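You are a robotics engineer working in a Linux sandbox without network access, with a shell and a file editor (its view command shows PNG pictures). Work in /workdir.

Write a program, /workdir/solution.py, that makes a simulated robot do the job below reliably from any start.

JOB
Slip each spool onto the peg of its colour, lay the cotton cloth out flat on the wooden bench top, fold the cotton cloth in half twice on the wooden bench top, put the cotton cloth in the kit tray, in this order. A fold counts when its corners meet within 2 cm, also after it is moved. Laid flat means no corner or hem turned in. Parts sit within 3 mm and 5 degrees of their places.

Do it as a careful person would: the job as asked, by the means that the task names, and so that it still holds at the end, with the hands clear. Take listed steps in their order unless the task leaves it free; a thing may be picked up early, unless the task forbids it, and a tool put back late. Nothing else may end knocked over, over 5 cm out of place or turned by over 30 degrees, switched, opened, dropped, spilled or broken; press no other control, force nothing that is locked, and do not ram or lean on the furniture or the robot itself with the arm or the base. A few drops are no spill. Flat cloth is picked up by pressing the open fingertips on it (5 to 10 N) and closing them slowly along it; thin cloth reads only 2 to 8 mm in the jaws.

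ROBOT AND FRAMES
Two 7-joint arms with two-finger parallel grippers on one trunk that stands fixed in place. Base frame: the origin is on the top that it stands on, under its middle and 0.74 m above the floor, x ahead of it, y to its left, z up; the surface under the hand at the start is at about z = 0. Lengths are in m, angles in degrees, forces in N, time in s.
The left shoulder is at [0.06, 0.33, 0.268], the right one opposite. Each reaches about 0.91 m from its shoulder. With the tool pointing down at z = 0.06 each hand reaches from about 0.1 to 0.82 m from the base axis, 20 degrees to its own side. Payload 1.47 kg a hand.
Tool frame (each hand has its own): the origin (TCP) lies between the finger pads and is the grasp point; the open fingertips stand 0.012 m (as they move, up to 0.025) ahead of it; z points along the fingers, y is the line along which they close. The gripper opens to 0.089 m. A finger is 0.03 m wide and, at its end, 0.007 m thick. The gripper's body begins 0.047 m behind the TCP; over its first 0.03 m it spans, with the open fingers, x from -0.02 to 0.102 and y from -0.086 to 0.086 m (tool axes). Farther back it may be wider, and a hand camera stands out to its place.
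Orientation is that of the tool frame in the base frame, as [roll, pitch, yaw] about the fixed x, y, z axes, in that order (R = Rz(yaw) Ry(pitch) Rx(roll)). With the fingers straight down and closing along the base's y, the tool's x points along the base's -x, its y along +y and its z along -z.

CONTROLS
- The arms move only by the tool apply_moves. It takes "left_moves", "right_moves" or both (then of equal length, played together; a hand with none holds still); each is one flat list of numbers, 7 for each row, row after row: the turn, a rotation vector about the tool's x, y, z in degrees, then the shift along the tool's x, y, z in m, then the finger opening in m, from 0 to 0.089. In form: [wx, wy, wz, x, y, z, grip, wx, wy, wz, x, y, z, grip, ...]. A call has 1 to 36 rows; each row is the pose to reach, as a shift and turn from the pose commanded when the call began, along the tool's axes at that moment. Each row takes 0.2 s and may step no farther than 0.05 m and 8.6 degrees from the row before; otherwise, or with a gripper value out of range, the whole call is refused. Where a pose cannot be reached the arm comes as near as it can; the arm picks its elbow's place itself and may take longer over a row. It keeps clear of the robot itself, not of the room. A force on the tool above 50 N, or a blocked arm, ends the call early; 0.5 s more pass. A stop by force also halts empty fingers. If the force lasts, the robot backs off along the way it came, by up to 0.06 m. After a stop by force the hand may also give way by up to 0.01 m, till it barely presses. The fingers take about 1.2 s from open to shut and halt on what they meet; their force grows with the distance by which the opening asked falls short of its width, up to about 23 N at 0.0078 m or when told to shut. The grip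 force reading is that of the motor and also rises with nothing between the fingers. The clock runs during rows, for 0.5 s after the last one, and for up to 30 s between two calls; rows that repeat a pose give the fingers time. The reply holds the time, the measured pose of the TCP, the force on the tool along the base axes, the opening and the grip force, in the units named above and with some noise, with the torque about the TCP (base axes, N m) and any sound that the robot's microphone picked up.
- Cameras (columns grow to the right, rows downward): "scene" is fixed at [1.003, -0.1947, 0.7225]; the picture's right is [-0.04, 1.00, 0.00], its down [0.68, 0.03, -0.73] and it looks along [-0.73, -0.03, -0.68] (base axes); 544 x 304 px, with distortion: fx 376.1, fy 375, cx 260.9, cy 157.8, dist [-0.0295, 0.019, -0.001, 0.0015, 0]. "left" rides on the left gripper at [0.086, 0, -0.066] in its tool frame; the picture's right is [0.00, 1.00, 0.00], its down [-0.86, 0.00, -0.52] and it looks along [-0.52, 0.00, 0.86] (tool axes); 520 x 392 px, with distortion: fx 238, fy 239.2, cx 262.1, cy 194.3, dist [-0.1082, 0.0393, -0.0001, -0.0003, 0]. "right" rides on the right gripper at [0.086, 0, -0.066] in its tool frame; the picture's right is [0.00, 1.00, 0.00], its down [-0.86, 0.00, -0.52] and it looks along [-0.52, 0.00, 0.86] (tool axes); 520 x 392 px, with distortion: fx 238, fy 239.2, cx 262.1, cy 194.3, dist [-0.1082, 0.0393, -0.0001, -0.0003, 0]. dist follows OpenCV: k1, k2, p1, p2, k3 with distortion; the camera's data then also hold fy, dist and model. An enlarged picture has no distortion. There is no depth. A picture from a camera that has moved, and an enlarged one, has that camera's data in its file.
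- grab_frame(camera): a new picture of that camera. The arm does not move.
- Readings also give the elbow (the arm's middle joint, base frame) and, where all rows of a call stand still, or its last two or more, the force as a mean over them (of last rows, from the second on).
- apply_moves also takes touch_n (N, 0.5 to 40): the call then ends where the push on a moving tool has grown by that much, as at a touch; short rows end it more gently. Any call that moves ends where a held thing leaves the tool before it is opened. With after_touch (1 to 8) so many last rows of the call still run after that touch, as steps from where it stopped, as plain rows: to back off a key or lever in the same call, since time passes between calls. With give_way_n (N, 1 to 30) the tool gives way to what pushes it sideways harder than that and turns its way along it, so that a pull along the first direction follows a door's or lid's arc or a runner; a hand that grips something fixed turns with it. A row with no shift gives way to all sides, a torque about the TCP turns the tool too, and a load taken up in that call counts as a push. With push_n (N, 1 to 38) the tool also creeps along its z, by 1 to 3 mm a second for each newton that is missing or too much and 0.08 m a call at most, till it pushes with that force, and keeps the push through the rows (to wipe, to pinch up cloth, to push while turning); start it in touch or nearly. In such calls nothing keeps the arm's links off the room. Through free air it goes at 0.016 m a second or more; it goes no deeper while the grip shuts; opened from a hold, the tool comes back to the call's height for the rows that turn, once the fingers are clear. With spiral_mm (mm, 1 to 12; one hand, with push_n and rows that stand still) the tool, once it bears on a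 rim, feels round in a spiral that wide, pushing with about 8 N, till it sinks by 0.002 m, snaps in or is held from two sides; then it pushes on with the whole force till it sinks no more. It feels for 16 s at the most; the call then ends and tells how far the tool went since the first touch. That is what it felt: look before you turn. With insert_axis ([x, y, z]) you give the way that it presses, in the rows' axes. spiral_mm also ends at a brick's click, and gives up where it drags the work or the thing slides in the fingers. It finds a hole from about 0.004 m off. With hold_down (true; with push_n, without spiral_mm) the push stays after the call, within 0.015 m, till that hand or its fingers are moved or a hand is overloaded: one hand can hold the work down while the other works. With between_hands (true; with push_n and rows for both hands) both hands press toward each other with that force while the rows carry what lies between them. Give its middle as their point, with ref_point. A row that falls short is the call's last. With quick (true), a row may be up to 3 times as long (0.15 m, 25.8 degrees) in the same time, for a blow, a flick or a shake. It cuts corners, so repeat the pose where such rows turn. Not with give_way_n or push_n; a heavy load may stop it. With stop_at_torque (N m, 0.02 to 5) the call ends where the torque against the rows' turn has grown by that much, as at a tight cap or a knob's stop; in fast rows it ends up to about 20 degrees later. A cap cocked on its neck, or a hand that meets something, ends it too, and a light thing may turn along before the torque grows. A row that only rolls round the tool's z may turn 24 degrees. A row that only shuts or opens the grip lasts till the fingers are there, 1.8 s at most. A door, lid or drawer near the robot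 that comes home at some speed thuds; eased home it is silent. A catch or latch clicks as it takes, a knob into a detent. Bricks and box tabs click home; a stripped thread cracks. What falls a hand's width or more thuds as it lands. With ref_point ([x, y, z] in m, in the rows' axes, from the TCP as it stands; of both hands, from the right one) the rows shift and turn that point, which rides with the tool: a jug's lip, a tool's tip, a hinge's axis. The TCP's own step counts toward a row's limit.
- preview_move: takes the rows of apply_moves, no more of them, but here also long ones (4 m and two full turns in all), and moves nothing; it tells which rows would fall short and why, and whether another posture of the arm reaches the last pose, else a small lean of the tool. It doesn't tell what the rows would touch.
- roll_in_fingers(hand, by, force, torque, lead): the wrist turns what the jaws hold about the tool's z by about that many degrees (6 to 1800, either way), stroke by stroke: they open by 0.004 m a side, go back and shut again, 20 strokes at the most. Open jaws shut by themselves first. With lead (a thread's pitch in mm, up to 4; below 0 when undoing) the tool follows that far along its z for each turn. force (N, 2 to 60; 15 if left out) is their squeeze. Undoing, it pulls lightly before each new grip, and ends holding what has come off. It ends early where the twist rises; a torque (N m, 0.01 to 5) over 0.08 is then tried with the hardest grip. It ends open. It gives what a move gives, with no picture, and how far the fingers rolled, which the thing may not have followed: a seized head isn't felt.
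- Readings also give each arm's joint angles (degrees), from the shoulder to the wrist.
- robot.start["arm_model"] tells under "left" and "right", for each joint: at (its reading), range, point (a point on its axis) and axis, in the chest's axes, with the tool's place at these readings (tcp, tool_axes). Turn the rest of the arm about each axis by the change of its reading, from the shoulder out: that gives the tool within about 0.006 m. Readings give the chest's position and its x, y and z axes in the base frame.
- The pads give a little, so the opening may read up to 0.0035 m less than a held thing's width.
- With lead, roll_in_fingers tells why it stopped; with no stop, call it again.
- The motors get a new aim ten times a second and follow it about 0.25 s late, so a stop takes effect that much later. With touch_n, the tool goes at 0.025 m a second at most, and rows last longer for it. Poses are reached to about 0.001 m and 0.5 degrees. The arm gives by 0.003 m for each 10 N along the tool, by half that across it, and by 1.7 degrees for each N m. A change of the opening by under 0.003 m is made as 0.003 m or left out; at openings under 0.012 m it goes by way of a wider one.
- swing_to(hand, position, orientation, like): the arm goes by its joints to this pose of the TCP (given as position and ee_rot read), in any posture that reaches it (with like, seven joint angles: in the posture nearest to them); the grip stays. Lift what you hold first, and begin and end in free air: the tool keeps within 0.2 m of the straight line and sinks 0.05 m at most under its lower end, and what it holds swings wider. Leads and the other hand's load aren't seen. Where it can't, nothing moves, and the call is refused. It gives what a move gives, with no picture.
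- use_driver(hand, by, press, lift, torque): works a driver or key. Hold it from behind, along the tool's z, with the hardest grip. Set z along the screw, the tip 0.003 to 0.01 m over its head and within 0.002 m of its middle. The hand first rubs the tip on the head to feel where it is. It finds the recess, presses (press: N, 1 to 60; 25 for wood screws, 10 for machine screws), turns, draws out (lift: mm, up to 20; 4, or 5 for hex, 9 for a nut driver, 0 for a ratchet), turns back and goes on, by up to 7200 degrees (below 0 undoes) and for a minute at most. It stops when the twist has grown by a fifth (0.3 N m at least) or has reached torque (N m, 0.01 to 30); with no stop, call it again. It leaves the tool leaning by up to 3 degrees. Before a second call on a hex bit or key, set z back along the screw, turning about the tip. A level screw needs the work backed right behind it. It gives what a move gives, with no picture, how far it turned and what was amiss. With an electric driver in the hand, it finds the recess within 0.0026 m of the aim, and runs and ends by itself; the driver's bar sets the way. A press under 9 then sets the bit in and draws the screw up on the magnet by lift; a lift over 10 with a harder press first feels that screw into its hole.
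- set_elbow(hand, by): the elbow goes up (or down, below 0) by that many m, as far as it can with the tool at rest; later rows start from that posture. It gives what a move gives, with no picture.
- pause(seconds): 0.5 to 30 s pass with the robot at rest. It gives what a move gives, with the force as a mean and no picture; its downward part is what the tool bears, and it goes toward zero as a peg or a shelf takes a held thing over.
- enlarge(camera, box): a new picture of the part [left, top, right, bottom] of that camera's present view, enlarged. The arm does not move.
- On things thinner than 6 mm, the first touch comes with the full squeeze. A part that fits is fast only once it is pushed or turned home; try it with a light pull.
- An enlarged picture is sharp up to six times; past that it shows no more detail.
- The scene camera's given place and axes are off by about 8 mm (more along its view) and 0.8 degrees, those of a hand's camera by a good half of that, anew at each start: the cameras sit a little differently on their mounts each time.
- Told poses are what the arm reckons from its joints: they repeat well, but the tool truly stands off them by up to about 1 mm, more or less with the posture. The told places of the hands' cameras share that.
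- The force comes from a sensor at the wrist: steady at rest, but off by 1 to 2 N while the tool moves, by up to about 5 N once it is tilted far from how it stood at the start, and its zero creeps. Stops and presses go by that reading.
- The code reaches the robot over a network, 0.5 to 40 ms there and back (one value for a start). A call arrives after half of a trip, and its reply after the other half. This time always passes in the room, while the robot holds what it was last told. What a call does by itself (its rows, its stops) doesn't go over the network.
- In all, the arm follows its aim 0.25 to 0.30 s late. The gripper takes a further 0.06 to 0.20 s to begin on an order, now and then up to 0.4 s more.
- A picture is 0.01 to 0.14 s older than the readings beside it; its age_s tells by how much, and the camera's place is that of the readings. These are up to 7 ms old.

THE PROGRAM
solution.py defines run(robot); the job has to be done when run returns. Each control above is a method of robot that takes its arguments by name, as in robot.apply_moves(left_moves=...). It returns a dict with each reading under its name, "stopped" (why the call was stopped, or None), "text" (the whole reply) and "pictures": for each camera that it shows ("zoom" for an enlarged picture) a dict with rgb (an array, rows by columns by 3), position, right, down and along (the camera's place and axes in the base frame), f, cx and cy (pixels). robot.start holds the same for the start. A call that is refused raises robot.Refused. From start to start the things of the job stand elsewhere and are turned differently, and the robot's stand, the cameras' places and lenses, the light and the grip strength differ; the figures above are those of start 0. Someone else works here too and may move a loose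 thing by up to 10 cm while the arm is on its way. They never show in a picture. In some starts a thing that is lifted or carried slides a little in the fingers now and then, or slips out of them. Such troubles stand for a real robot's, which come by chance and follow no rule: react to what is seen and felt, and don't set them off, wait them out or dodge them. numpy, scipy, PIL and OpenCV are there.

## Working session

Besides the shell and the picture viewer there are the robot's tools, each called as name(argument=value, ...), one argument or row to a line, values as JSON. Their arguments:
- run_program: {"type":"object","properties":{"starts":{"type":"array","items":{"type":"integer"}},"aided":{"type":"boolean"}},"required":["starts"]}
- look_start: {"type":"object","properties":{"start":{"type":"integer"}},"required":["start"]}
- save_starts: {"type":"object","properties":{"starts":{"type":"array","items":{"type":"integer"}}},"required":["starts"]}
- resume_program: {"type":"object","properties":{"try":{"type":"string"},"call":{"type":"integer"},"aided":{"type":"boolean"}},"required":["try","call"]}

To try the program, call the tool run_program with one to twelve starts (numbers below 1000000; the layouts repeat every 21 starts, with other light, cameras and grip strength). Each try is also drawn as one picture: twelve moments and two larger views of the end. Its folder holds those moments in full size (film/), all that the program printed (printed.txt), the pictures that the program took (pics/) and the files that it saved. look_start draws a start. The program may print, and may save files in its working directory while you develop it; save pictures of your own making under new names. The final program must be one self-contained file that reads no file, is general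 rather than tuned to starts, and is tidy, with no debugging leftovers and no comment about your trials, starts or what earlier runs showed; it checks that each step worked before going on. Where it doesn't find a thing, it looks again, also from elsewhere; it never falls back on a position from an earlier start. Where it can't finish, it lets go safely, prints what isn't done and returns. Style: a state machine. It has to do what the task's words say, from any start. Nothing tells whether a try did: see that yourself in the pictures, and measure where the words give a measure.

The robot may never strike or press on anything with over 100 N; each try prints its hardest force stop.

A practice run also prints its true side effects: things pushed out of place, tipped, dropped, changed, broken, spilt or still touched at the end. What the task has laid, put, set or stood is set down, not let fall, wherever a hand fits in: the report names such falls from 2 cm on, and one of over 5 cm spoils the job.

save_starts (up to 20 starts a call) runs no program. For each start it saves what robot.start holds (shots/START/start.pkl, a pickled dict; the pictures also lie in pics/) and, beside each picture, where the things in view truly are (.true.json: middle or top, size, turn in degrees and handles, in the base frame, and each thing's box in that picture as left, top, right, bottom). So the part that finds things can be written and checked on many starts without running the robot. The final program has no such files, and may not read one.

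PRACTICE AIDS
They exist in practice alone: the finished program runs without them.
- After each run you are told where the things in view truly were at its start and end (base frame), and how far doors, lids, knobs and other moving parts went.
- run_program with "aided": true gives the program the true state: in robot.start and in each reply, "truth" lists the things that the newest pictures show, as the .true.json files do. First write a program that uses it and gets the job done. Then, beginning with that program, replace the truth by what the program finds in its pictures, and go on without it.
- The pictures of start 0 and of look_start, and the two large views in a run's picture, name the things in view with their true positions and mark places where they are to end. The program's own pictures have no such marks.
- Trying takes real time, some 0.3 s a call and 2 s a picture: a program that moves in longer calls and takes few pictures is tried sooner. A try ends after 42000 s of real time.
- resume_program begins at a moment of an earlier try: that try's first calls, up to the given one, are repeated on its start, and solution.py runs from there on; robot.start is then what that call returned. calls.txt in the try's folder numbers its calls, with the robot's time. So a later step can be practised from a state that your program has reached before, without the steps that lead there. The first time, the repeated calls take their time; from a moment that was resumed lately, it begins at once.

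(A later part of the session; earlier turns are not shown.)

```bash
cd /workdir; sed -n 325,402p src/a_arms.py; cat src/c_kit.py src/d_outline.py
```

```text
                if 'left the tool' not in stopped or alarms > 3 or any(map(self.empty, rows)):
                    return stopped
                done = sum(np.linalg.norm(own[:36, :3] - self.position(hand), axis=1) for hand, own in rows.items()).argmin()
            rows = {hand: own[done:] for hand, own in rows.items()}
        return None

    def _send(self, rows, options):
        moves = {}
        for hand, own in rows.items():
            rot, here, flat = self.axes(hand), self.position(hand), []
            for row in own:
                flat += [*Rotation.from_matrix(rot.T @ tool_axes(*row[3:6])).as_rotvec(degrees=True),
                         *(rot.T @ (row[:3] - here)), np.clip(row[6], 0, OPEN)]
            moves[hand + '_moves'] = [round(float(x), 5) for x in flat]
        stopped = self.call('apply_moves', **moves, **options)['stopped']
        for hand, own in rows.items():
            self.grip[hand] = min(self.width(hand), OPEN) if stopped and own[-1][6] > 0.01 else own[-1][6]
        if not stopped and 'push_n' not in options and any(dist(self.position(hand), own[-1][:3]) > 0.015 for hand, own in rows.items()):
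            return 'the arm fell short'
        return stopped

    def go(self, ways, **options):
        stopped = self.move(ways, **options)
        if stopped:
            raise Trouble(stopped)

    def open(self, hands, grip):
        self._send({hand: np.array([[*self.pose(hand)[:6], grip]] * 2) for hand in hands}, {})

    def posture(self, hand, pose):
        """Joints for the pose with the elbow up, or None."""
        arm = self.arm[hand]
        wrist = pose[:3] - Arm.LENGTH * tool_axes(*pose[3:6])[:, 2]
        azimuth = arm.azimuth(wrist)
        q = [-SIDE[hand] * azimuth, -15, 0, 125, 0, 65, 0]
        for share in np.linspace(1, 0, 1 + int(np.linalg.norm(pose[4:6]) / 25), endpoint=False)[::-1]:
            rot = tool_axes(azimuth + 180, *(share * pose[4:6]))
            q = arm.inverse(q, wrist + Arm.LENGTH * rot[:, 2], rot, steps=25, free=np.arange(7) != 2)
            if q is None:
                return None
        q[6] = wrap(q[6] + SIDE[hand] * (pose[3] - azimuth - 180))
        return q if np.all(arm.excess(q) < 0) else None

    def gap_in(self, state):
        return self.gap({h: self.arm[h].balls(q, pose[6]) for h, (pose, q) in state.items()})

    def stance(self, ways, spare=0.0):
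        """The state with the hands at these waypoints and the elbows up, or None if that is not safe."""
        for recline in (29, 21, 12) if any(way.get('ease') for way in ways.values()) else (29,):
            state = self.state()
            for hand, way in ways.items():
                pose = self.pose_at(hand, way, recline)
                state[hand] = pose, self.posture(hand, pose)
            if all(q is not None for _, q in state.values()) and self.gap_in(state) >= spare:
                return state
        return None

    def _swung(self, swings, state):
        """The state after these swings, given as (hand, pose, joints), or None if one of them is not safe."""
        state = dict(state)
        least = min(0.0, self.gap_in(state) - 0.004)
        for hand, pose, last in swings:
            if any(hand == other and np.abs(last - q).max() < 4 for other, q in self.barred):
                return None
            first = state[hand][1]
            for share in np.linspace(0.1, 1, 10):
                state[hand] = pose, first + share * (last - first)
                if self.gap_in(state) < least:
                    return None
        return state

    def swing(self, hand, pose, q):
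        """Returns whether the robot found a way there; where it did not, it is not asked again."""
        orientation = Rotation.from_matrix(tool_axes(*pose[3:6])).as_euler('xyz', degrees=True)
        try:
            reply = self.call('swing_to', hand=hand, position=pose[:3].tolist(), orientation=orientation.tolist(), like=q.tolist())
        except Trouble:
            self.barred.append((hand, q))


# ---------------------------------------------------------------- finding the tray and the spools

COLOURS = {'purple': (0.11, 0.72), 'green': (-0.62, -0.12), 'yellow': (0.01, -0.61), 'red': (0.62, 0.08)}
CREAM = (-0.1, 0.02)
TRAY_FLOOR, SPOOL_TOP = 0.006, 0.048
PEG_PITCH = 0.06


def fit_circle(chart, inner, centre, radius, slack):
    """The middle of a circle of about this radius within which `inner` is high."""
    rays = np.array([towards(a) for a in range(0, 360, 6)])
    for reach in (slack, slack / 2):
        radii = radius + np.linspace(-reach, reach, 41)
        fall = -np.gradient(chart.read(inner, centre + rays[:, None] * radii[:, None]), axis=1)
        edge, terms = radii[fall.argmax(1)], np.c_[rays, np.ones(len(rays))]
        weight = sharp = np.clip(fall.max(1), 1e-6, np.median(fall.max(1)) + 1e-6)
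        for _ in range(8):
            fit = np.linalg.lstsq(terms * weight[:, None], edge * weight, rcond=None)[0]
            weight = sharp / np.hypot(1, (terms @ fit - edge) / 0.0003)
        centre, radius = centre + fit[:2], fit[2]
    return centre


def find_spools(view, centre, half, z=SPOOL_TOP):
    """Upright spools with their top at this height: an even cream ring round a dark hole."""
    chart = Chart(centre, half, float(np.clip(half / 200, 0.0004, 0.0012)))
    rgb, inside = view.sample(chart.points, z)
    light = np.log(blur(rgb, 0.7).min(-1))
    ring = chart.ring_mean(light, 0.0075, 0.0135)
    rough = np.sqrt(np.maximum(chart.ring_mean(light ** 2, 0.0075, 0.0135) - ring ** 2, 0))
    cream = (off_tint(chart.ring_mean(rgb, 0.0075, 0.0135), CREAM) < 0.15) & (chart.ring_mean(inside, 0, 0.0135) > 0.99)
    score = np.minimum(ring - chart.ring_mean(light, 0, 0.004), 0.9) - 3 * rough
    return [fit_circle(chart, -blur(np.exp(light), 1), point, 0.005, 0.0025) for point in chart.peaks(score * cream, 0.15, 0.02)]


def find_discs(view, centre, half):
    """The coloured discs at the feet of empty pegs, as (place, colour)."""
    chart = Chart(centre, half, float(np.clip(half / 150, 0.0005, 0.0015)))
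    rgb = blur(view.sample(chart.points, TRAY_FLOOR + 0.001)[0], 1)
    found = []
    for colour, wanted in COLOURS.items():
        match = off_tint(rgb, wanted) < 0.3
        score = chart.ring_mean(match, 0, 0.018) - chart.ring_mean(match, 0.024, 0.03)
        for point in chart.peaks(score, 0.72, 0.03):
            found.append((fit_circle(chart, tint(rgb) @ unit(wanted), point, 0.021, 0.004), colour))
    return found


def twine_colour(view, spot):
    """The colour on the side of an upright spool that faces the camera, or None."""
    facing = bearing(view.position[:2] - spot)
    around = np.array([[spot + 0.014 * towards(facing + a) for a in range(-50, 51, 5)]] * 12)
    rgb = view.sample(around, np.linspace(TRAY_FLOOR + 0.006, SPOOL_TOP - 0.01, 12)[:, None])[0]
    shares = {colour: np.mean(off_tint(rgb, wanted) < 0.33) for colour, wanted in COLOURS.items()}
    colour = max(shares, key=shares.get)
    return colour if shares[colour] > 0.3 else None


def find_toppled(view, centre, half, colour, peg):
    """The middle of a spool of this colour that lies on its side away from its peg, and the likelier heading of its axis."""
    chart = Chart(centre, half, half / 200)
    twine = off_tint(blur(view.sample(chart.points, TRAY_FLOOR + 0.02)[0], 1), COLOURS[colour]) < 0.33
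    twine &= np.linalg.norm(chart.points - peg, axis=-1) > 0.03
    twine = cv2.morphologyEx(twine.astype(np.uint8), cv2.MORPH_OPEN, disc(0.004 / chart.step))
    for contour in sorted(cv2.findContours(twine, cv2.RETR_EXTERNAL, cv2.CHAIN_APPROX_NONE)[0], key=cv2.contourArea, reverse=True):
        if 0.0005 < cv2.contourArea(contour) * chart.step ** 2 < 0.002:
            box = chart.place(cv2.boxPoints(cv2.minAreaRect(contour)))
            return box.mean(0), bearing(max(np.diff(box, axis=0), key=np.linalg.norm))
    raise Trouble(f'the {colour} spool is not in view')


class Tray:
    """The kit tray, placed by its row of pegs. `across` points from the pegs to the large compartment."""

    def __init__(self, pegs, colours, across):
        self.pegs, self.colours = dict(zip(colours, pegs)), colours
        self.along = unit(pegs[-1] - pegs[0])
        self.across = perp(self.along) * np.sign(perp(self.along) @ across)
        self.row = np.mean(pegs, axis=0)
        self.centre = self.row + 0.1275 * self.across
        self.bay = self.row + 0.159 * self.across
        self.filled, self.loose = [], []

    def distance(self, points):
        """How far these points are outside the tray."""
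        local = np.abs((np.asarray(points) - self.centre) @ np.array([self.along, self.across]).T)
        return np.linalg.norm(np.maximum(local - [0.131, 0.161], 0), axis=-1)

    def holds(self, points):
        """Whether all of these points are in the large compartment."""
        return np.abs((points - self.bay) @ np.array([self.along, self.across]).T).max() < 0.13

    def rim_balls(self):
        """The rim, as rows of place and radius."""
        corners = self.centre + np.array([[1, 1], [-1, 1], [-1, -1], [1, -1]]) * [0.128, 0.158] @ [self.along, self.across]
        rim = np.vstack([np.linspace(a, b, 30, endpoint=False) for a, b in zip(corners, np.roll(corners, 1, axis=0))])
        return [[*point, 0.014, 0.008] for point in rim]

    def spool_balls(self):
        return [[*peg, 0.036, 0.02] for peg in self.pegs.values()]


def find_tray(view, centre, half, before=None):
    """The tray with its filled pegs and loose spools, or None. `before` tells the colours of pegs that are covered."""
    spools = find_spools(view, centre, half)
    marks = [(point, colour) for point, colour in find_discs(view, centre, half) if all(dist(point, s) > 0.012 for s in spools)]
    marks += [(point, None) for point in spools if before]
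    best, most = None, 2.5
    for ((a, _), (b, _)), (i, j) in itertools.product(itertools.permutations(marks, 2), itertools.combinations(range(4), 2)):
        if abs(dist(a, b) - (j - i) * PEG_PITCH) > 0.01:
            continue
        slots = a + np.outer(np.arange(4) - i, (b - a) / (j - i))
        hits = {k: mark for k, slot in enumerate(slots) for mark in marks if dist(mark[0], slot) < 0.007}
        colours = before.colours if before else [colour for _, colour in hits.values()]
        if len(set(colours)) < 4 or any(colour not in (None, colours[k]) for k, (_, colour) in hits.items()):
            continue
        step, first = np.polyfit(list(hits), [point for point, _ in hits.values()], 1)
        pegs = first + np.outer(np.arange(4) - 1.5, unit(step) * PEG_PITCH) + 1.5 * step
        loose = [s for s in spools if np.linalg.norm(pegs - s, axis=1).min() > 0.007]
        if before:
            side = perp(step) * np.sign(perp(before.along) @ before.across)
            worth = len(hits) - dist(pegs, list(before.pegs.values()))
        else:
            side, worth = sum((s - first for s in loose), np.zeros(2)), len(hits) * bool(loose)
        if worth > most:
            best, most = Tray(pegs, colours, side), worth
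            best.filled, best.loose = [colours[k] for k, (_, colour) in hits.items() if colour is None], loose
    return best


# ---------------------------------------------------------------- finding the cloth

BLUE = (-0.35, 0.62)
SIZE = 0.355

Corner = collections.namedtuple('Corner', 'place index inward onward clean')
Corner.__doc__ = """A point of the outline, with the directions of the outline before and after it, both leading away from it."""


def fit_line(points):
    """A point and a direction; strays count little."""
    line = cv2.fitLine((points * 1000).astype(np.float32), cv2.DIST_FAIR, 1.0, 0.01, 0.01).ravel().astype(float)
    return line[2:] / 1000, line[:2] * np.sign(line[:2] @ (points[-1] - points[0]) + 1e-12)


def crossing(first, second):
    (a, u), (b, v) = first, second
    return a + u * ((b - a) @ perp(v)) / (u @ perp(v))


def cloth_mask(chart, view):
    """Where blue cloth and its white stripes are, and where the picture shows nothing of the bench.

    Glaring wood looks white too, so glare counts as cloth only where other cloth lies around it.
    """
    rgb, inside = view.sample(chart.points, 0.003)
    rgb = blur(rgb, 0.6)
    red, blue = np.moveaxis(tint(rgb), -1, 0)
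    dyed = cv2.morphologyEx(((blue - red > 0.68) & (red < -0.15) & (blue > 0.35)).astype(np.uint8), cv2.MORPH_OPEN, disc(1))
    black = cv2.morphologyEx(((rgb[..., 2] < 0.45) & (dyed == 0)).astype(np.uint8), cv2.MORPH_OPEN, disc(0.004 / chart.step))
    near = cv2.dilate(dyed, disc(0.014 / chart.step)) > 0
    mask = near & (blue - red > 0.3) & (red < -0.08) & (blue > 0.1) & (black == 0)
    sure = cv2.morphologyEx((mask & (rgb[..., 0] * view.wood[0] < 246)).astype(np.uint8), cv2.MORPH_OPEN, disc(1))
    mask &= cv2.morphologyEx(sure, cv2.MORPH_CLOSE, disc(0.018 / chart.step)) > 0
    return rgb, cv2.morphologyEx(mask.astype(np.uint8), cv2.MORPH_OPEN, disc(1)), ~inside | (black > 0)


class Cloth:
    """The cloth as seen from above: its outline (anticlockwise, a point each millimetre) and the run of its stripes."""

    def __init__(self, view, centre, half):
        self.view, self.chart = view, Chart(centre, half, max(0.001, half / 350))
        rgb, mask, hidden = cloth_mask(self.chart, view)
        contours = cv2.findContours(mask, cv2.RETR_EXTERNAL, cv2.CHAIN_APPROX_NONE)[0]
        contour = max(contours, key=cv2.contourArea, default=np.zeros((1, 1, 2), np.int32))
        self.area = cv2.contourArea(contour) * self.chart.step ** 2
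        if self.area < 0.001:
            raise Trouble('the cloth is not in view')
        self.mask = cv2.drawContours(np.zeros_like(mask), [contour], -1, 1, -1)
        self.centre = self.chart.points[self.mask > 0].mean(0)
        line = ndimage.gaussian_filter1d(self.chart.place(contour[::-1, 0]), 1.2, axis=0, mode='wrap')
        run = np.r_[0, np.cumsum(np.linalg.norm(np.diff(line, axis=0), axis=1))]
        self.outline = np.array([np.interp(np.arange(0, run[-1], 0.001), run, axis) for axis in line.T]).T
        hidden = cv2.dilate(np.pad(hidden[1:-1, 1:-1], 1, constant_values=True).astype(np.uint8), disc(4))
        self.cut = self.chart.read(hidden, self.outline) > 0
        self.white = blur(np.log(rgb[..., 0] / rgb[..., 2]), 0.8)
        down, right = np.gradient(self.white)
        core = cv2.erode(self.mask, disc(0.0055 / self.chart.step))
        self.flow = np.array([down ** 2 - right ** 2, -2 * down * right, down ** 2 + right ** 2]) * core

    def along(self, first, last):
        return self.outline[np.arange(first, last, np.sign(last - first)) % len(self.outline)]

    def inner(self, inset):
        """The points of the cloth that are this far within its outline."""
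        return self.chart.points[cv2.erode(self.mask, disc(inset / self.chart.step)) > 0]

    def stripes(self, centre, radius):
        """The direction of the stripes near this place, and how well they agree on it (0 to 1)."""
        near = cv2.circle(np.zeros_like(self.mask), np.round(self.chart.pixel(centre)).astype(int), int(radius / self.chart.step), 1, -1)
        flow = self.flow[:, near > 0].sum(1)
        return towards(bearing(flow) / 2), np.hypot(*flow[:2]) / (flow[2] + 1e-9)

    def corners(self):
        """The points where the outline turns. A clean one is square, with straight edges and stripes along one of them."""
        before, after = (np.roll(self.outline, k, axis=0) - self.outline for k in (20, -20))
        angle = np.degrees(np.arctan2(after[:, 0] * before[:, 1] - after[:, 1] * before[:, 0], np.sum(after * before, axis=1))) % 360
        found = []
        for i in np.flatnonzero((angle < 140) & (angle == ndimage.minimum_filter1d(angle, 31, mode='wrap'))):
            if self.cut[np.arange(i - 25, i + 25) % len(self.cut)].any():
                continue
            arms = [self.along(i + 5 * way, i + 42 * way) for way in (-1, 1)]
            lines = [fit_line(arm) for arm in arms]
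            (_, inward), (_, onward) = lines
            crooked = max(np.std((arm - point) @ perp(way)) for arm, (point, way) in zip(arms, lines))
            run, even = self.stripes(self.outline[i] + 0.022 * (inward + onward), 0.02)
            askew = min(abs(run @ inward), abs(run @ onward))
            clean = even * np.exp(-(inward @ onward / 0.35) ** 2 - (crooked / 0.002) ** 2 - (askew / 0.35) ** 2)
            place = crossing(*lines) if clean > 0.4 else self.outline[i]
            found.append(Corner(place, i, inward, onward, float(clean)))
        return found

    def hems(self):
        """Pairs of corners that may end one hem, as (worth, first, second). Stripes meet a hem squarely or run along it."""
        count = len(self.outline)
        tangent = np.roll(self.outline, -5, axis=0) - np.roll(self.outline, 5, axis=0)
        doubled = 2 * np.arctan2(tangent[:, 1], tangent[:, 0])
        flow = [self.chart.read(blur(part, 0.005 / self.chart.step), self.outline) for part in self.flow]
        square = -(flow[0] * np.cos(doubled) + flow[1] * np.sin(doubled)) / (flow[2] + 1e-9)
        found, whole = [], SIZE * 1000
        for a, b in itertools.permutations(self.corners(), 2):
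            arc = np.arange(a.index, a.index + (b.index - a.index) % count) % count
            if dist(a.place, b.place) > 0.11:
                across = np.sum(square[arc]) / whole
                length = 0.6 * np.exp(-((len(arc) - whole) / 30) ** 2) - 0.6 * max(len(arc) - 380, 0) / 100
                found.append((a.clean + b.clean + max(1.3 * across, -across) + length, a, b))
        return found

    def frame(self):
        """The four straight edges nearest to the outline: their crossings (anticlockwise), and how far the outline falls short of each."""
        box = cv2.boxPoints(cv2.minAreaRect((self.outline * 1000).astype(np.float32))) / 1000
        nearest = sorted(np.linalg.norm(self.outline - corner, axis=1).argmin() for corner in box)
        lines = []
        for first, last in zip(nearest, nearest[1:] + [nearest[0] + len(self.outline)]):
            if last - first < 40:
                return None
            lines.append(fit_line(self.along(first + 10, last - 10)))
        if any(abs(lines[k - 1][1] @ lines[k][1]) > 0.5 for k in range(4)):
            return None
        corners = np.array([crossing(lines[k - 1], lines[k]) for k in range(4)])
        return corners, np.array([np.linalg.norm(self.outline - corner, axis=1).min() for corner in corners])

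    def flawed_hems(self):
        """The hems of a nearly flat cloth, as (worth, first, second): the more of their corners is missing, the more they are worth."""
        places, gaps = self.frame() or ([], [])
        corners = []
        for k, (place, gap) in enumerate(zip(places, gaps)):
            inward, onward = unit(places[k - 1] - place), unit(places[k - 3] - place)
            corners.append(Corner(place + 0.6 * gap * unit(inward + onward), k, inward, onward, 1.0))
        return [(60 * (gaps[k - 1] + gaps[k]), corners[k - 1], corners[k]) for k in range(len(corners))]

    def rectangle(self, short, long, fault, droop=0.0):
        """The corners (anticlockwise), if the outline keeps within `fault` of a rectangle whose sides lie in these ranges.

        An end that droops may make the sides look shorter.
        """
        frame = self.frame()
        if frame is None or self.cut.any():
            return None
        corners, gaps = frame
        sides = np.roll(corners, 1, axis=0) - corners
        lengths = np.sort(np.linalg.norm(sides, axis=1))
        fits = short[0] - droop <= lengths[0] and lengths[1] <= short[1] and long[0] - droop <= lengths[2] and lengths[3] <= long[1]
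        astray = np.min([np.abs((self.outline - corner) @ perp(unit(side))) for corner, side in zip(corners, sides)], axis=0)
        return corners if fits and max(gaps.max(), astray.max()) <= fault else None


def hanging_depth(view, left, right):
    """How far down the cloth hangs between these two fingertips."""
    places, step = np.linspace(left[:2], right[:2], 100), 0.003
    heights = np.arange(left[2], 0.0, -step)
    rgb = blur(view.sample(np.broadcast_to(places, (len(heights), *places.shape)), heights[:, None])[0], 1)
    red, green, blue = np.moveaxis(rgb * view.wood, -1, 0)
    dyed = (blue > 1.12 * red) & (blue > 1.06 * green) | (blue > 0.95 * red) & (rgb[..., 1] < 0.8)
    return step * np.median(cv2.morphologyEx(dyed.astype(np.uint8), cv2.MORPH_CLOSE, disc(7)).sum(0))
```

```bash
cd /workdir; cat src/e_bench.py src/f_spools.py src/i_job.py
```

```text
# ---------------------------------------------------------------- the workplace

class Workplace:
    """The bench, the tray and the cloth as last seen, and the ways to look at them."""
    SURVEY = [(0.45, 0.4, 0.28, -70, 0), (0.45, 0.28, 0.4, 0, 12), (0.48, 0.18, 0.28, 70, 0), (0.5, 0.16, 0.17, 40, 0)]

    def __init__(self, rig):
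        self.rig, self.eyes = rig, Eyes(rig)
        self.tray = self.cloth_at = None

    def tour(self, poses, aside=0.0):
        """Pictures from both hands at each of these mirrored poses. Poses that cannot be reached are tried again after the others."""
        seen = {}
        for pose in poses * 2:
            x, y, z, turn, lean = pose
            ways = {h: dict(p=[x + aside, (y + aside) * SIDE[h], z], yaw=180 + turn * SIDE[h], lean=(lean, 0), grip=OPEN, ease=True) for h in HANDS}
            if pose not in seen and self.rig.reach(ways):
                seen[pose] = {hand: self.eyes.wide(hand) for hand in HANDS}
        return {hand: [views[hand] for views in seen.values()] for hand in HANDS}

    def survey(self, aside):
        """Finds the tray, the cloth and the edges of the bench, and how the hand cameras sit on their mounts."""
        views = self.tour(self.SURVEY, aside)
        self.tray = self._any_tray(views['left'] + views['right'])
        for hand in HANDS:
            chart = Chart([0.42, 0.3 * SIDE[hand]], [0.3, 0.55], 0.002)
            fix = calibrate(views[hand], chart, self.tray.distance(chart.points) > 0.03)
            if fix is None:
                raise Trouble(f'the {hand} camera sees too little bare wood')
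            self.eyes.fix[hand] = fix
            views[hand] = [view.refixed(fix) for view in views[hand]]
        self.rig.front, self.rig.right_edge = bench_edges(views['right'], Chart([0.5, -0.5], [0.25, 0.5], 0.002))
        self.cloth_at = self._any_cloth(views['right'] + views['left'])

    def _any_tray(self, views):
        """The tray from these views, or else from a better look at where they show its coloured discs."""
        def better():
            discs = [point for view in views for point, _ in find_discs(view, view.middle(), 0.35)]
            for turn in (0, 35, -35) if discs else ():
                yield self.look(np.median(discs, axis=0), 0.3, turn=turn)

        for view in itertools.chain(sorted(views, key=lambda view: -view.position[2])[:4], better()):
            tray = find_tray(view, view.middle(), 0.35, self.tray)
            if tray:
                return tray
        raise Trouble('the tray is not in view')

    def _any_cloth(self, views):
        seen = []
        for view in views:
            with contextlib.suppress(Trouble):
                seen.append(Cloth(view, view.middle(), 0.5))
        if not seen:
            raise Trouble('the cloth is not in view')
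        return max(seen, key=lambda cloth: cloth.area).centre

    def feel_front(self):
        """Finds the front edge of the bench exactly, by touching it lightly with shut fingers."""
        rig = self.rig
        above = dict(tip=[rig.front + 0.04, -0.3, 0.06], yaw=180, lean=(6, 0), grip=0.0)
        down = {'right': at_height(above, -0.015, step=0.006)}
        if not self.alone('right', above, down):
            raise Trouble('the front edge is out of reach')
        rig.go(down, touch_n=4)
        touched = rig.move({'right': dict(by=[-0.05, 0, 0], step=0.004)}, touch_n=3)
        x, _, z = rig.position('right')
        rig.go({'right': [dict(by=[0.02, 0, 0]), dict(z=0.1)]})
        felt = x - z * np.tan(np.radians(6)) - 0.0185
        if not touched or abs(felt - rig.front) > 0.012:
            rig.front = (rig.front + felt) / 2
            raise Trouble('the front edge is not where it was seen')
        rig.front = felt

    def room(self, points):
        """How far these points are from the tray, the robot's feet and the right edge of the bench."""
        posts = [np.linalg.norm(points - post, axis=-1) - 0.075 for post in [arm.base for arm in self.rig.arm.values()] + [(0, 0)]]
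        return np.min([points[..., 1] - self.rig.right_edge, self.tray.distance(points), *posts], axis=0)

    def lanes(self, depth, half, wanted=-0.06):
        """Values of y at which the bench is free for `half` to each side and for `depth` from its front edge, the best first."""
        lane = Chart([self.rig.front - depth / 2, 0], [depth / 2, half], 0.01).points
        rooms = {y: self.room(lane + [0, y]).min() for y in np.arange(-0.6, 0.1, 0.015)}
        free = [y for y, room in rooms.items() if room > 0.004]
        if not free:
            raise Trouble('there is no room for the cloth on the bench')
        return sorted(free, key=lambda y: abs(y - wanted) + 2 * max(0.035 - rooms[y], 0))

    def strain(self, hand, point, near, far):
        """How far this point is outside the ring in which the hand works easily."""
        radius = dist(point, self.rig.arm[hand].base)
        return max(near - radius, 0) + max(radius - far, 0)

    def parked(self, hand, azimuth=5):
        heading = SIDE[hand] * azimuth
        return dict(p=[*(self.rig.arm[hand].base + 0.42 * towards(heading)), 0.27], yaw=heading + 180, grip=OPEN)

    def alone(self, hand, way, *stages):
        """Takes one hand to this waypoint and parks the other clear of it and of the stages after it. Returns whether it did."""
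        return any(self.rig.reach({hand: way, OTHER[hand]: self.parked(OTHER[hand], azimuth)}, *stages) for azimuth in (5, 30, 55))

    def look(self, centre, half, heading=None, turn=0, hand=None, grip=OPEN):
        """A picture from above of what lies within `half` of this place, square to `heading` if that is given."""
        hands = [hand] if hand else HANDS if centre[1] > 0.05 else HANDS[::-1]
        height = np.clip(half / 0.46, 0.25, 0.53)
        for hand, shift in itertools.product(hands, (0, 0.04, -0.04, 0.08, -0.08, 0.12, -0.12, 0.16, -0.16, 0.2, -0.2, 0.25, -0.25)):
            yaw = self.rig.arm[hand].azimuth(centre) + 180 + turn
            if heading is not None:
                yaw += (heading - yaw + 45) % 90 - 45
            lean = (np.degrees(np.arctan2(shift, height)) - 17) * towards(yaw)
            tcp = [*(centre - shift * towards(yaw)), height] - tool_axes(yaw, *lean) @ self.eyes.mount[hand].position
            if self.alone(hand, dict(p=tcp, yaw=yaw, lean=lean, grip=grip)):
                return self.eyes.close(hand, centre, half)
        raise Trouble('no place to look from')

    def see_tray(self, hand=None, grip=OPEN, wide=False):
        for half, turn in ((0.3 if wide else 0.2, 0), (0.3, 35), (0.3, -35)):
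            view = self.look(self.tray.centre, half, turn=turn, hand=hand, grip=grip)
            tray = find_tray(view, self.tray.centre, half + 0.05, self.tray)
            if tray:
                self.tray = tray
                return view
        raise Trouble('the tray is not in view')

    def mind_tray(self):
        """Keeps the hands clear of the tray and its spools, wherever the parked left hand now sees them."""
        view = self.eyes.wide('left')
        self.tray = find_tray(view, self.tray.centre, 0.3, self.tray) or self.tray
        self.rig.things = np.vstack([Rig.POLE, self.tray.rim_balls(), self.tray.spool_balls()])

    def see_cloth(self, half=0.25, heading=None):
        """The cloth from above; where a part of it is out of sight, from elsewhere too."""
        seen = []
        for turn in (0, 0, 40, -40):
            try:
                seen.append(Cloth(self.look(self.cloth_at, half, heading, turn), self.cloth_at, half + 0.1))
            except Trouble:
                self.cloth_at, heading = self._any_cloth(sum(self.tour(self.SURVEY[:3]).values(), [])), None
                continue
            self.cloth_at, half, heading = seen[-1].centre, min(half + 0.06, 0.3), None
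            if not seen[-1].cut.any():
                return seen[-1]
        if not seen:
            raise Trouble('the cloth is not in view')
        return max(seen, key=lambda cloth: cloth.area)


# ---------------------------------------------------------------- putting spools on pegs

class Spools:
    """Heights here are those of the middle of the finger pads."""
    LOOK, CARRY, OVER_PEG, HOLD = 0.135, 0.104, 0.09, 0.04
    SEATED = 0.06
    JAWS = 0.056
    TILTS = range(0, 33, 4)
    TIP_UP = 76

    def __init__(self, rig, place):
        self.rig, self.place, self.eyes = rig, place, place.eyes
        self.hand = min(HANDS, key=lambda h: dist(rig.arm[h].base, place.tray.centre))

    def way(self, spot, z, tilt, **more):
        """The pads over this spot, with the fingers tilted towards the arm's base."""
        azimuth = self.rig.arm[self.hand].azimuth(spot)
        lean = -tilt * towards(azimuth)
        return dict(p=[*spot, z] - 0.012 * tool_axes(azimuth + 180, *lean)[:, 2], yaw=azimuth + 180, lean=lean, **more)

    def height(self):
        return self.rig.position(self.hand)[2] + 0.012 * self.rig.axes(self.hand)[2, 2]

    def tilt_for(self, *spots):
        """The least tilt with which the hand can go down at each of these spots in turn."""
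        for tilt in self.TILTS:
            if self.rig.can({self.hand: [self.way(spot, z, tilt) for spot in spots for z in (self.CARRY, self.HOLD, self.CARRY + 0.01)]}):
                return tilt
        raise Trouble('a spool or its peg is out of reach')

    def holds(self):
        return self.rig.grip[self.hand] < 0.01 and 0.026 < self.rig.width(self.hand) < 0.04

    def mount(self, spot):
        """Takes the spool that stands at about this spot to the peg of its colour."""
        rig, hand = self.rig, self.hand
        if not any(self.place.alone(hand, self.way(spot, self.LOOK, tilt, grip=self.JAWS)) for tilt in self.TILTS):
            raise Trouble('a spool is out of reach')
        view = self.eyes.close(hand, spot, 0.035, (TRAY_FLOOR, SPOOL_TOP))
        spot = min(find_spools(view, spot, 0.035), key=lambda seen: dist(seen, spot), default=None)
        colour = None if spot is None else twine_colour(view, spot)
        if colour is None:
            raise Trouble('the spool is not where it was')
        tilt = self.tilt_for(spot, self.place.tray.pegs[colour])
        rig.go({hand: [self.way(spot, self.CARRY, tilt), self.way(spot, 0.068, tilt, step=0.02)]})
        rig.go({hand: self.way(spot, self.HOLD, tilt, step=0.005)}, touch_n=7)
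        rig.move({hand: dict(grip=0.0)})
        try:
            self.deliver(colour, tilt)
        except Trouble:
            self.put_down(tilt)
            raise
        rig.move({hand: dict(grip=0.045)})
        rig.go({hand: dict(z=self.CARRY + 0.012)})

    def deliver(self, colour, tilt):
        rig, hand = self.rig, self.hand
        for _ in range(3):
            if not self.holds():
                raise Trouble('no spool in the fingers')
            peg = self.place.tray.pegs[colour]
            rig.go({hand: [dict(z=max(rig.position(hand)[2], self.CARRY + 0.012)), self.way(peg, self.CARRY, tilt)]})
            view = self.eyes.close(hand, peg, 0.04, (TRAY_FLOOR,))
            found = [seen for seen, own in find_discs(view, peg, 0.05) if own == colour]
            if not found:
                self.place.see_tray(hand, grip=0.0)
            elif self.slip_on(found[0], tilt):
                return
        raise Trouble('the spool does not go onto its peg')

    def slip_on(self, peg, tilt):
        rig, hand = self.rig, self.hand
        rig.go({hand: [self.way(peg, self.CARRY - 0.004, tilt), dict(rows=2)]})
        for force in (3, 9):
            if self.height() > self.SEATED:
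                rig.move({hand: dict(z=0.05, step=0.004)}, touch_n=force)
        if self.height() > self.SEATED and self.holds():
            rig.move({hand: dict(rows=4)}, push_n=8, spiral_mm=5, insert_axis=(-rig.axes(hand)[2]).tolist())
        if self.HOLD + 0.004 < self.height() < 0.079:
            rig.move({hand: dict(z=0.05, step=0.004)}, touch_n=6)
        return self.holds() and self.height() < self.SEATED

    def put_down(self, tilt):
        """Stands a spool that is still in the fingers on a free part of the tray's floor."""
        rig, hand, tray = self.rig, self.hand, self.place.tray
        if self.holds():
            spots = [tray.bay + 0.07 * (i * tray.along + j * tray.across) for i, j in itertools.product((-1, 0, 1), repeat=2)]
            spots.sort(key=lambda spot: -min([dist(spot, other) for other in tray.loose], default=0))
            for spot in spots:
                ways = [dict(z=max(rig.position(hand)[2], self.CARRY + 0.012)), self.way(spot, self.CARRY, tilt)]
                if rig.can({hand: ways}, {hand: dict(z=0.045)}):
                    rig.move({hand: ways})
                    break
            rig.move({hand: dict(z=0.045, step=0.005)}, touch_n=3)
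        rig.move({hand: dict(grip=self.JAWS)})

    def stand_up(self, view, colour):
        """Takes a toppled spool round its twine, tips it upright by leaning the hand the other way, and stands it in the tray."""
        tray = self.place.tray
        spot, _ = find_toppled(view, tray.centre, 0.3, colour, tray.pegs[colour])
        spot, axis = find_toppled(self.place.look(spot, 0.06), spot, 0.06, colour, tray.pegs[colour])
        with self.rig.minding(tray.spool_balls()):
            lean = self.take_toppled(spot, axis) or self.take_toppled(spot, axis + 90)
            if not lean:
                raise Trouble('the fingers did not get hold of the toppled spool')
            try:
                self.stand(self.TIP_UP - lean)
            except Trouble:
                self.put_down(0)
                raise

    def take_toppled(self, spot, axis):
        """Grips across this axis with the fingers leaning along it. Returns that lean if they hold the spool."""
        rig, hand = self.rig, self.hand
        for lean, yaw in itertools.product((28, 20, 14), (axis, axis + 180)):
            way = dict(tip=[*(spot + 0.005 * towards(yaw)), 0.011], yaw=yaw, lean=lean * towards(yaw), grip=self.JAWS, step=0.005)
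            if self.place.alone(hand, at_height(way, 0.06), {hand: way}):
                rig.move({hand: way}, touch_n=4)
                rig.move({hand: dict(grip=0.0)})
                held = self.holds()
                rig.go({hand: [dict(grip=0.0 if held else self.JAWS), dict(z=0.1, step=0.02)]})
                return lean if held else None
        raise Trouble('the toppled spool is out of reach')

    def stand(self, lean):
        rig, hand, bay = self.rig, self.hand, self.place.tray.bay
        for turn in (180, 135, -135, 90, -90, 45, -45, 25, -25):
            yaw = rig.arm[hand].azimuth(bay) + turn
            way = dict(tip=[*(bay - 0.04 * towards(yaw)), 0.01], yaw=yaw, lean=-lean * towards(yaw), step=0.004)
            off = {hand: [dict(grip=self.JAWS), dict(by=[*(0.03 * towards(yaw)), 0.045], step=0.015), dict(z=0.14)]}
            if self.place.alone(hand, at_height(way, 0.09), {hand: way}, off):
                rig.go({hand: at_height(way, 0.042, step=0.015)})
                rig.move({hand: way}, touch_n=3)
                rig.move({hand: dict(grip=self.JAWS)})
                return rig.go(off)
        raise Trouble('there is no way to stand the spool up')


# ---------------------------------------------------------------- the state machine

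class Job:
    """Each state is a method that returns the name of the next state; a step with the cloth returns nothing and is followed by 'inspect'."""
    LIMITS = dict(survey=3, mount_spools=12, feel_edge=3, inspect=90, spread=20, haul=20, fold_once=6, bring_out=14, fold_twice=6,
                  turn_round=5, stow=5, finish=2)
    SHAPES = [((0.342, 0.38), (0.342, 0.38), 0.009), ((0.165, 0.186), (0.34, 0.372), 0.02), ((0.16, 0.19), (0.16, 0.192), 0.02)]
    STOWED = (0.145, 0.195), (0.16, 0.197), 0.02
    PATIENCE = 8

    def __init__(self, robot):
        self.rig = Rig(robot)
        self.place = Workplace(self.rig)
        self.fingers = Fingers(self.rig, self.place)
        self.spreading, self.brink = (part(self.rig, self.place, self.fingers) for part in (Spreading, Brink))
        self.folding, self.stowing = (part(self.rig, self.place, self.fingers, self.brink) for part in (Folding, Stowing))
        self.visits = collections.Counter()
        self.cloth = self.corners = self.ends = None
        self.folds, self.failures, self.steps = 0, 0, []
        self.done = dict.fromkeys(('spools on their pegs', 'cloth folded twice', 'cloth in the tray'), False)

    def survey(self):
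        self.place.survey(aside=0.03 * (self.visits['survey'] - 1))
        return 'mount_spools'

    def mount_spools(self):
        view = self.place.see_tray(wide=self.visits['mount_spools'] > 3)
        tray, spools = self.place.tray, Spools(self.rig, self.place)
        empty = [colour for colour in tray.colours if colour not in tray.filled]
        self.done['spools on their pegs'] = not empty
        if not empty:
            return 'feel_edge'
        if not tray.loose:
            spools.stand_up(view, empty[0])
        while tray.loose:
            spools.mount(tray.loose.pop(0))
        return 'mount_spools'

    def feel_edge(self):
        self.place.feel_front()
        return 'inspect'

    def inspect(self):
        """Looks at the cloth, checks the step before and picks the next one."""
        self.cloth = self.place.see_cloth((0.25, 0.24, 0.17)[self.folds], 0 if self.spreading.laid else None)
        self.place.mind_tray()
        overhangs = self.cloth.outline[:, 0].max() > self.rig.front - 0.003
        self.done['cloth in the tray'] = self.place.tray.holds(self.cloth.outline)
        shape = self.STOWED if self.folds == 2 and self.done['cloth in the tray'] else self.SHAPES[self.folds]
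        self.corners = self.cloth.rectangle(*shape, droop=0.02 * (overhangs and self.folds > 0))
        if self.corners is None or self.failures >= 3:
            if self.folds:
                self.spreading.expect_layers()
            self.folds, self.corners = 0, None
        self.done['cloth folded twice'] = self.folds == 2
        if self.folds == 0:
            if overhangs and self.failures < 2 and self.steps[-2:] != ['haul'] * 2 and max(self.spreading.hauls(self.cloth).values()) > -0.03:
                return 'haul'
            return 'spread' if self.corners is None else 'fold_once'
        self.ends = self.brink.ends(self.corners, SIZE / self.folds)
        if self.folds == 2 and self.done['cloth in the tray']:
            return 'finish'
        if self.steps[-1] == 'fold_twice':
            return 'turn_round'
        if not self.brink.ready(self.ends[1]):
            return 'bring_out'
        return 'fold_twice' if self.folds == 1 else 'stow'

    def spread(self):
        self.spreading.spread(self.cloth, skip=self.failures % 3)

    def haul(self):
        self.spreading.haul(self.cloth)

    def fold_once(self):
        self.folding.first(self.corners)
        self.folds = 1

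    def bring_out(self):
        self.brink.bring(*self.ends)

    def fold_twice(self):
        self.folding.second(*self.ends)
        self.folds = 2

    def turn_round(self):
        self.stowing.turn_round(*self.ends)

    def stow(self):
        self.stowing.stow(self.ends[1])

    def finish(self):
        self.rig.reach({hand: self.place.parked(hand) for hand in HANDS})
        return 'end'

    def recover(self, state):
        """Lets go of what is held, and returns the state to go on with."""
        early = state in ('survey', 'mount_spools', 'feel_edge')
        with contextlib.suppress(Trouble):
            if early:
                self.rig.rise(HANDS, 0.13)
            else:
                self.failures += 1
                self.fingers.let_go(self.spreading.home())
        return state if early or state == 'finish' else 'inspect'

    def run(self):
        state = 'survey'
        while self.visits[state] < self.LIMITS.get(state, 0) and self.failures < self.PATIENCE:
            self.visits[state] += 1
            try:
                following = getattr(self, state)()
                if following is None:
                    self.steps.append(state)
                    self.failures = 0
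                state = following or 'inspect'
            except Trouble as trouble:
                print(f'{state}: {trouble}')
                state = self.recover(state)
        missing = [part for part, done in self.done.items() if not done]
        print('Not done: ' + ', '.join(missing) if missing else 'The job is done.')


def run(robot):
    Job(robot).run()
```

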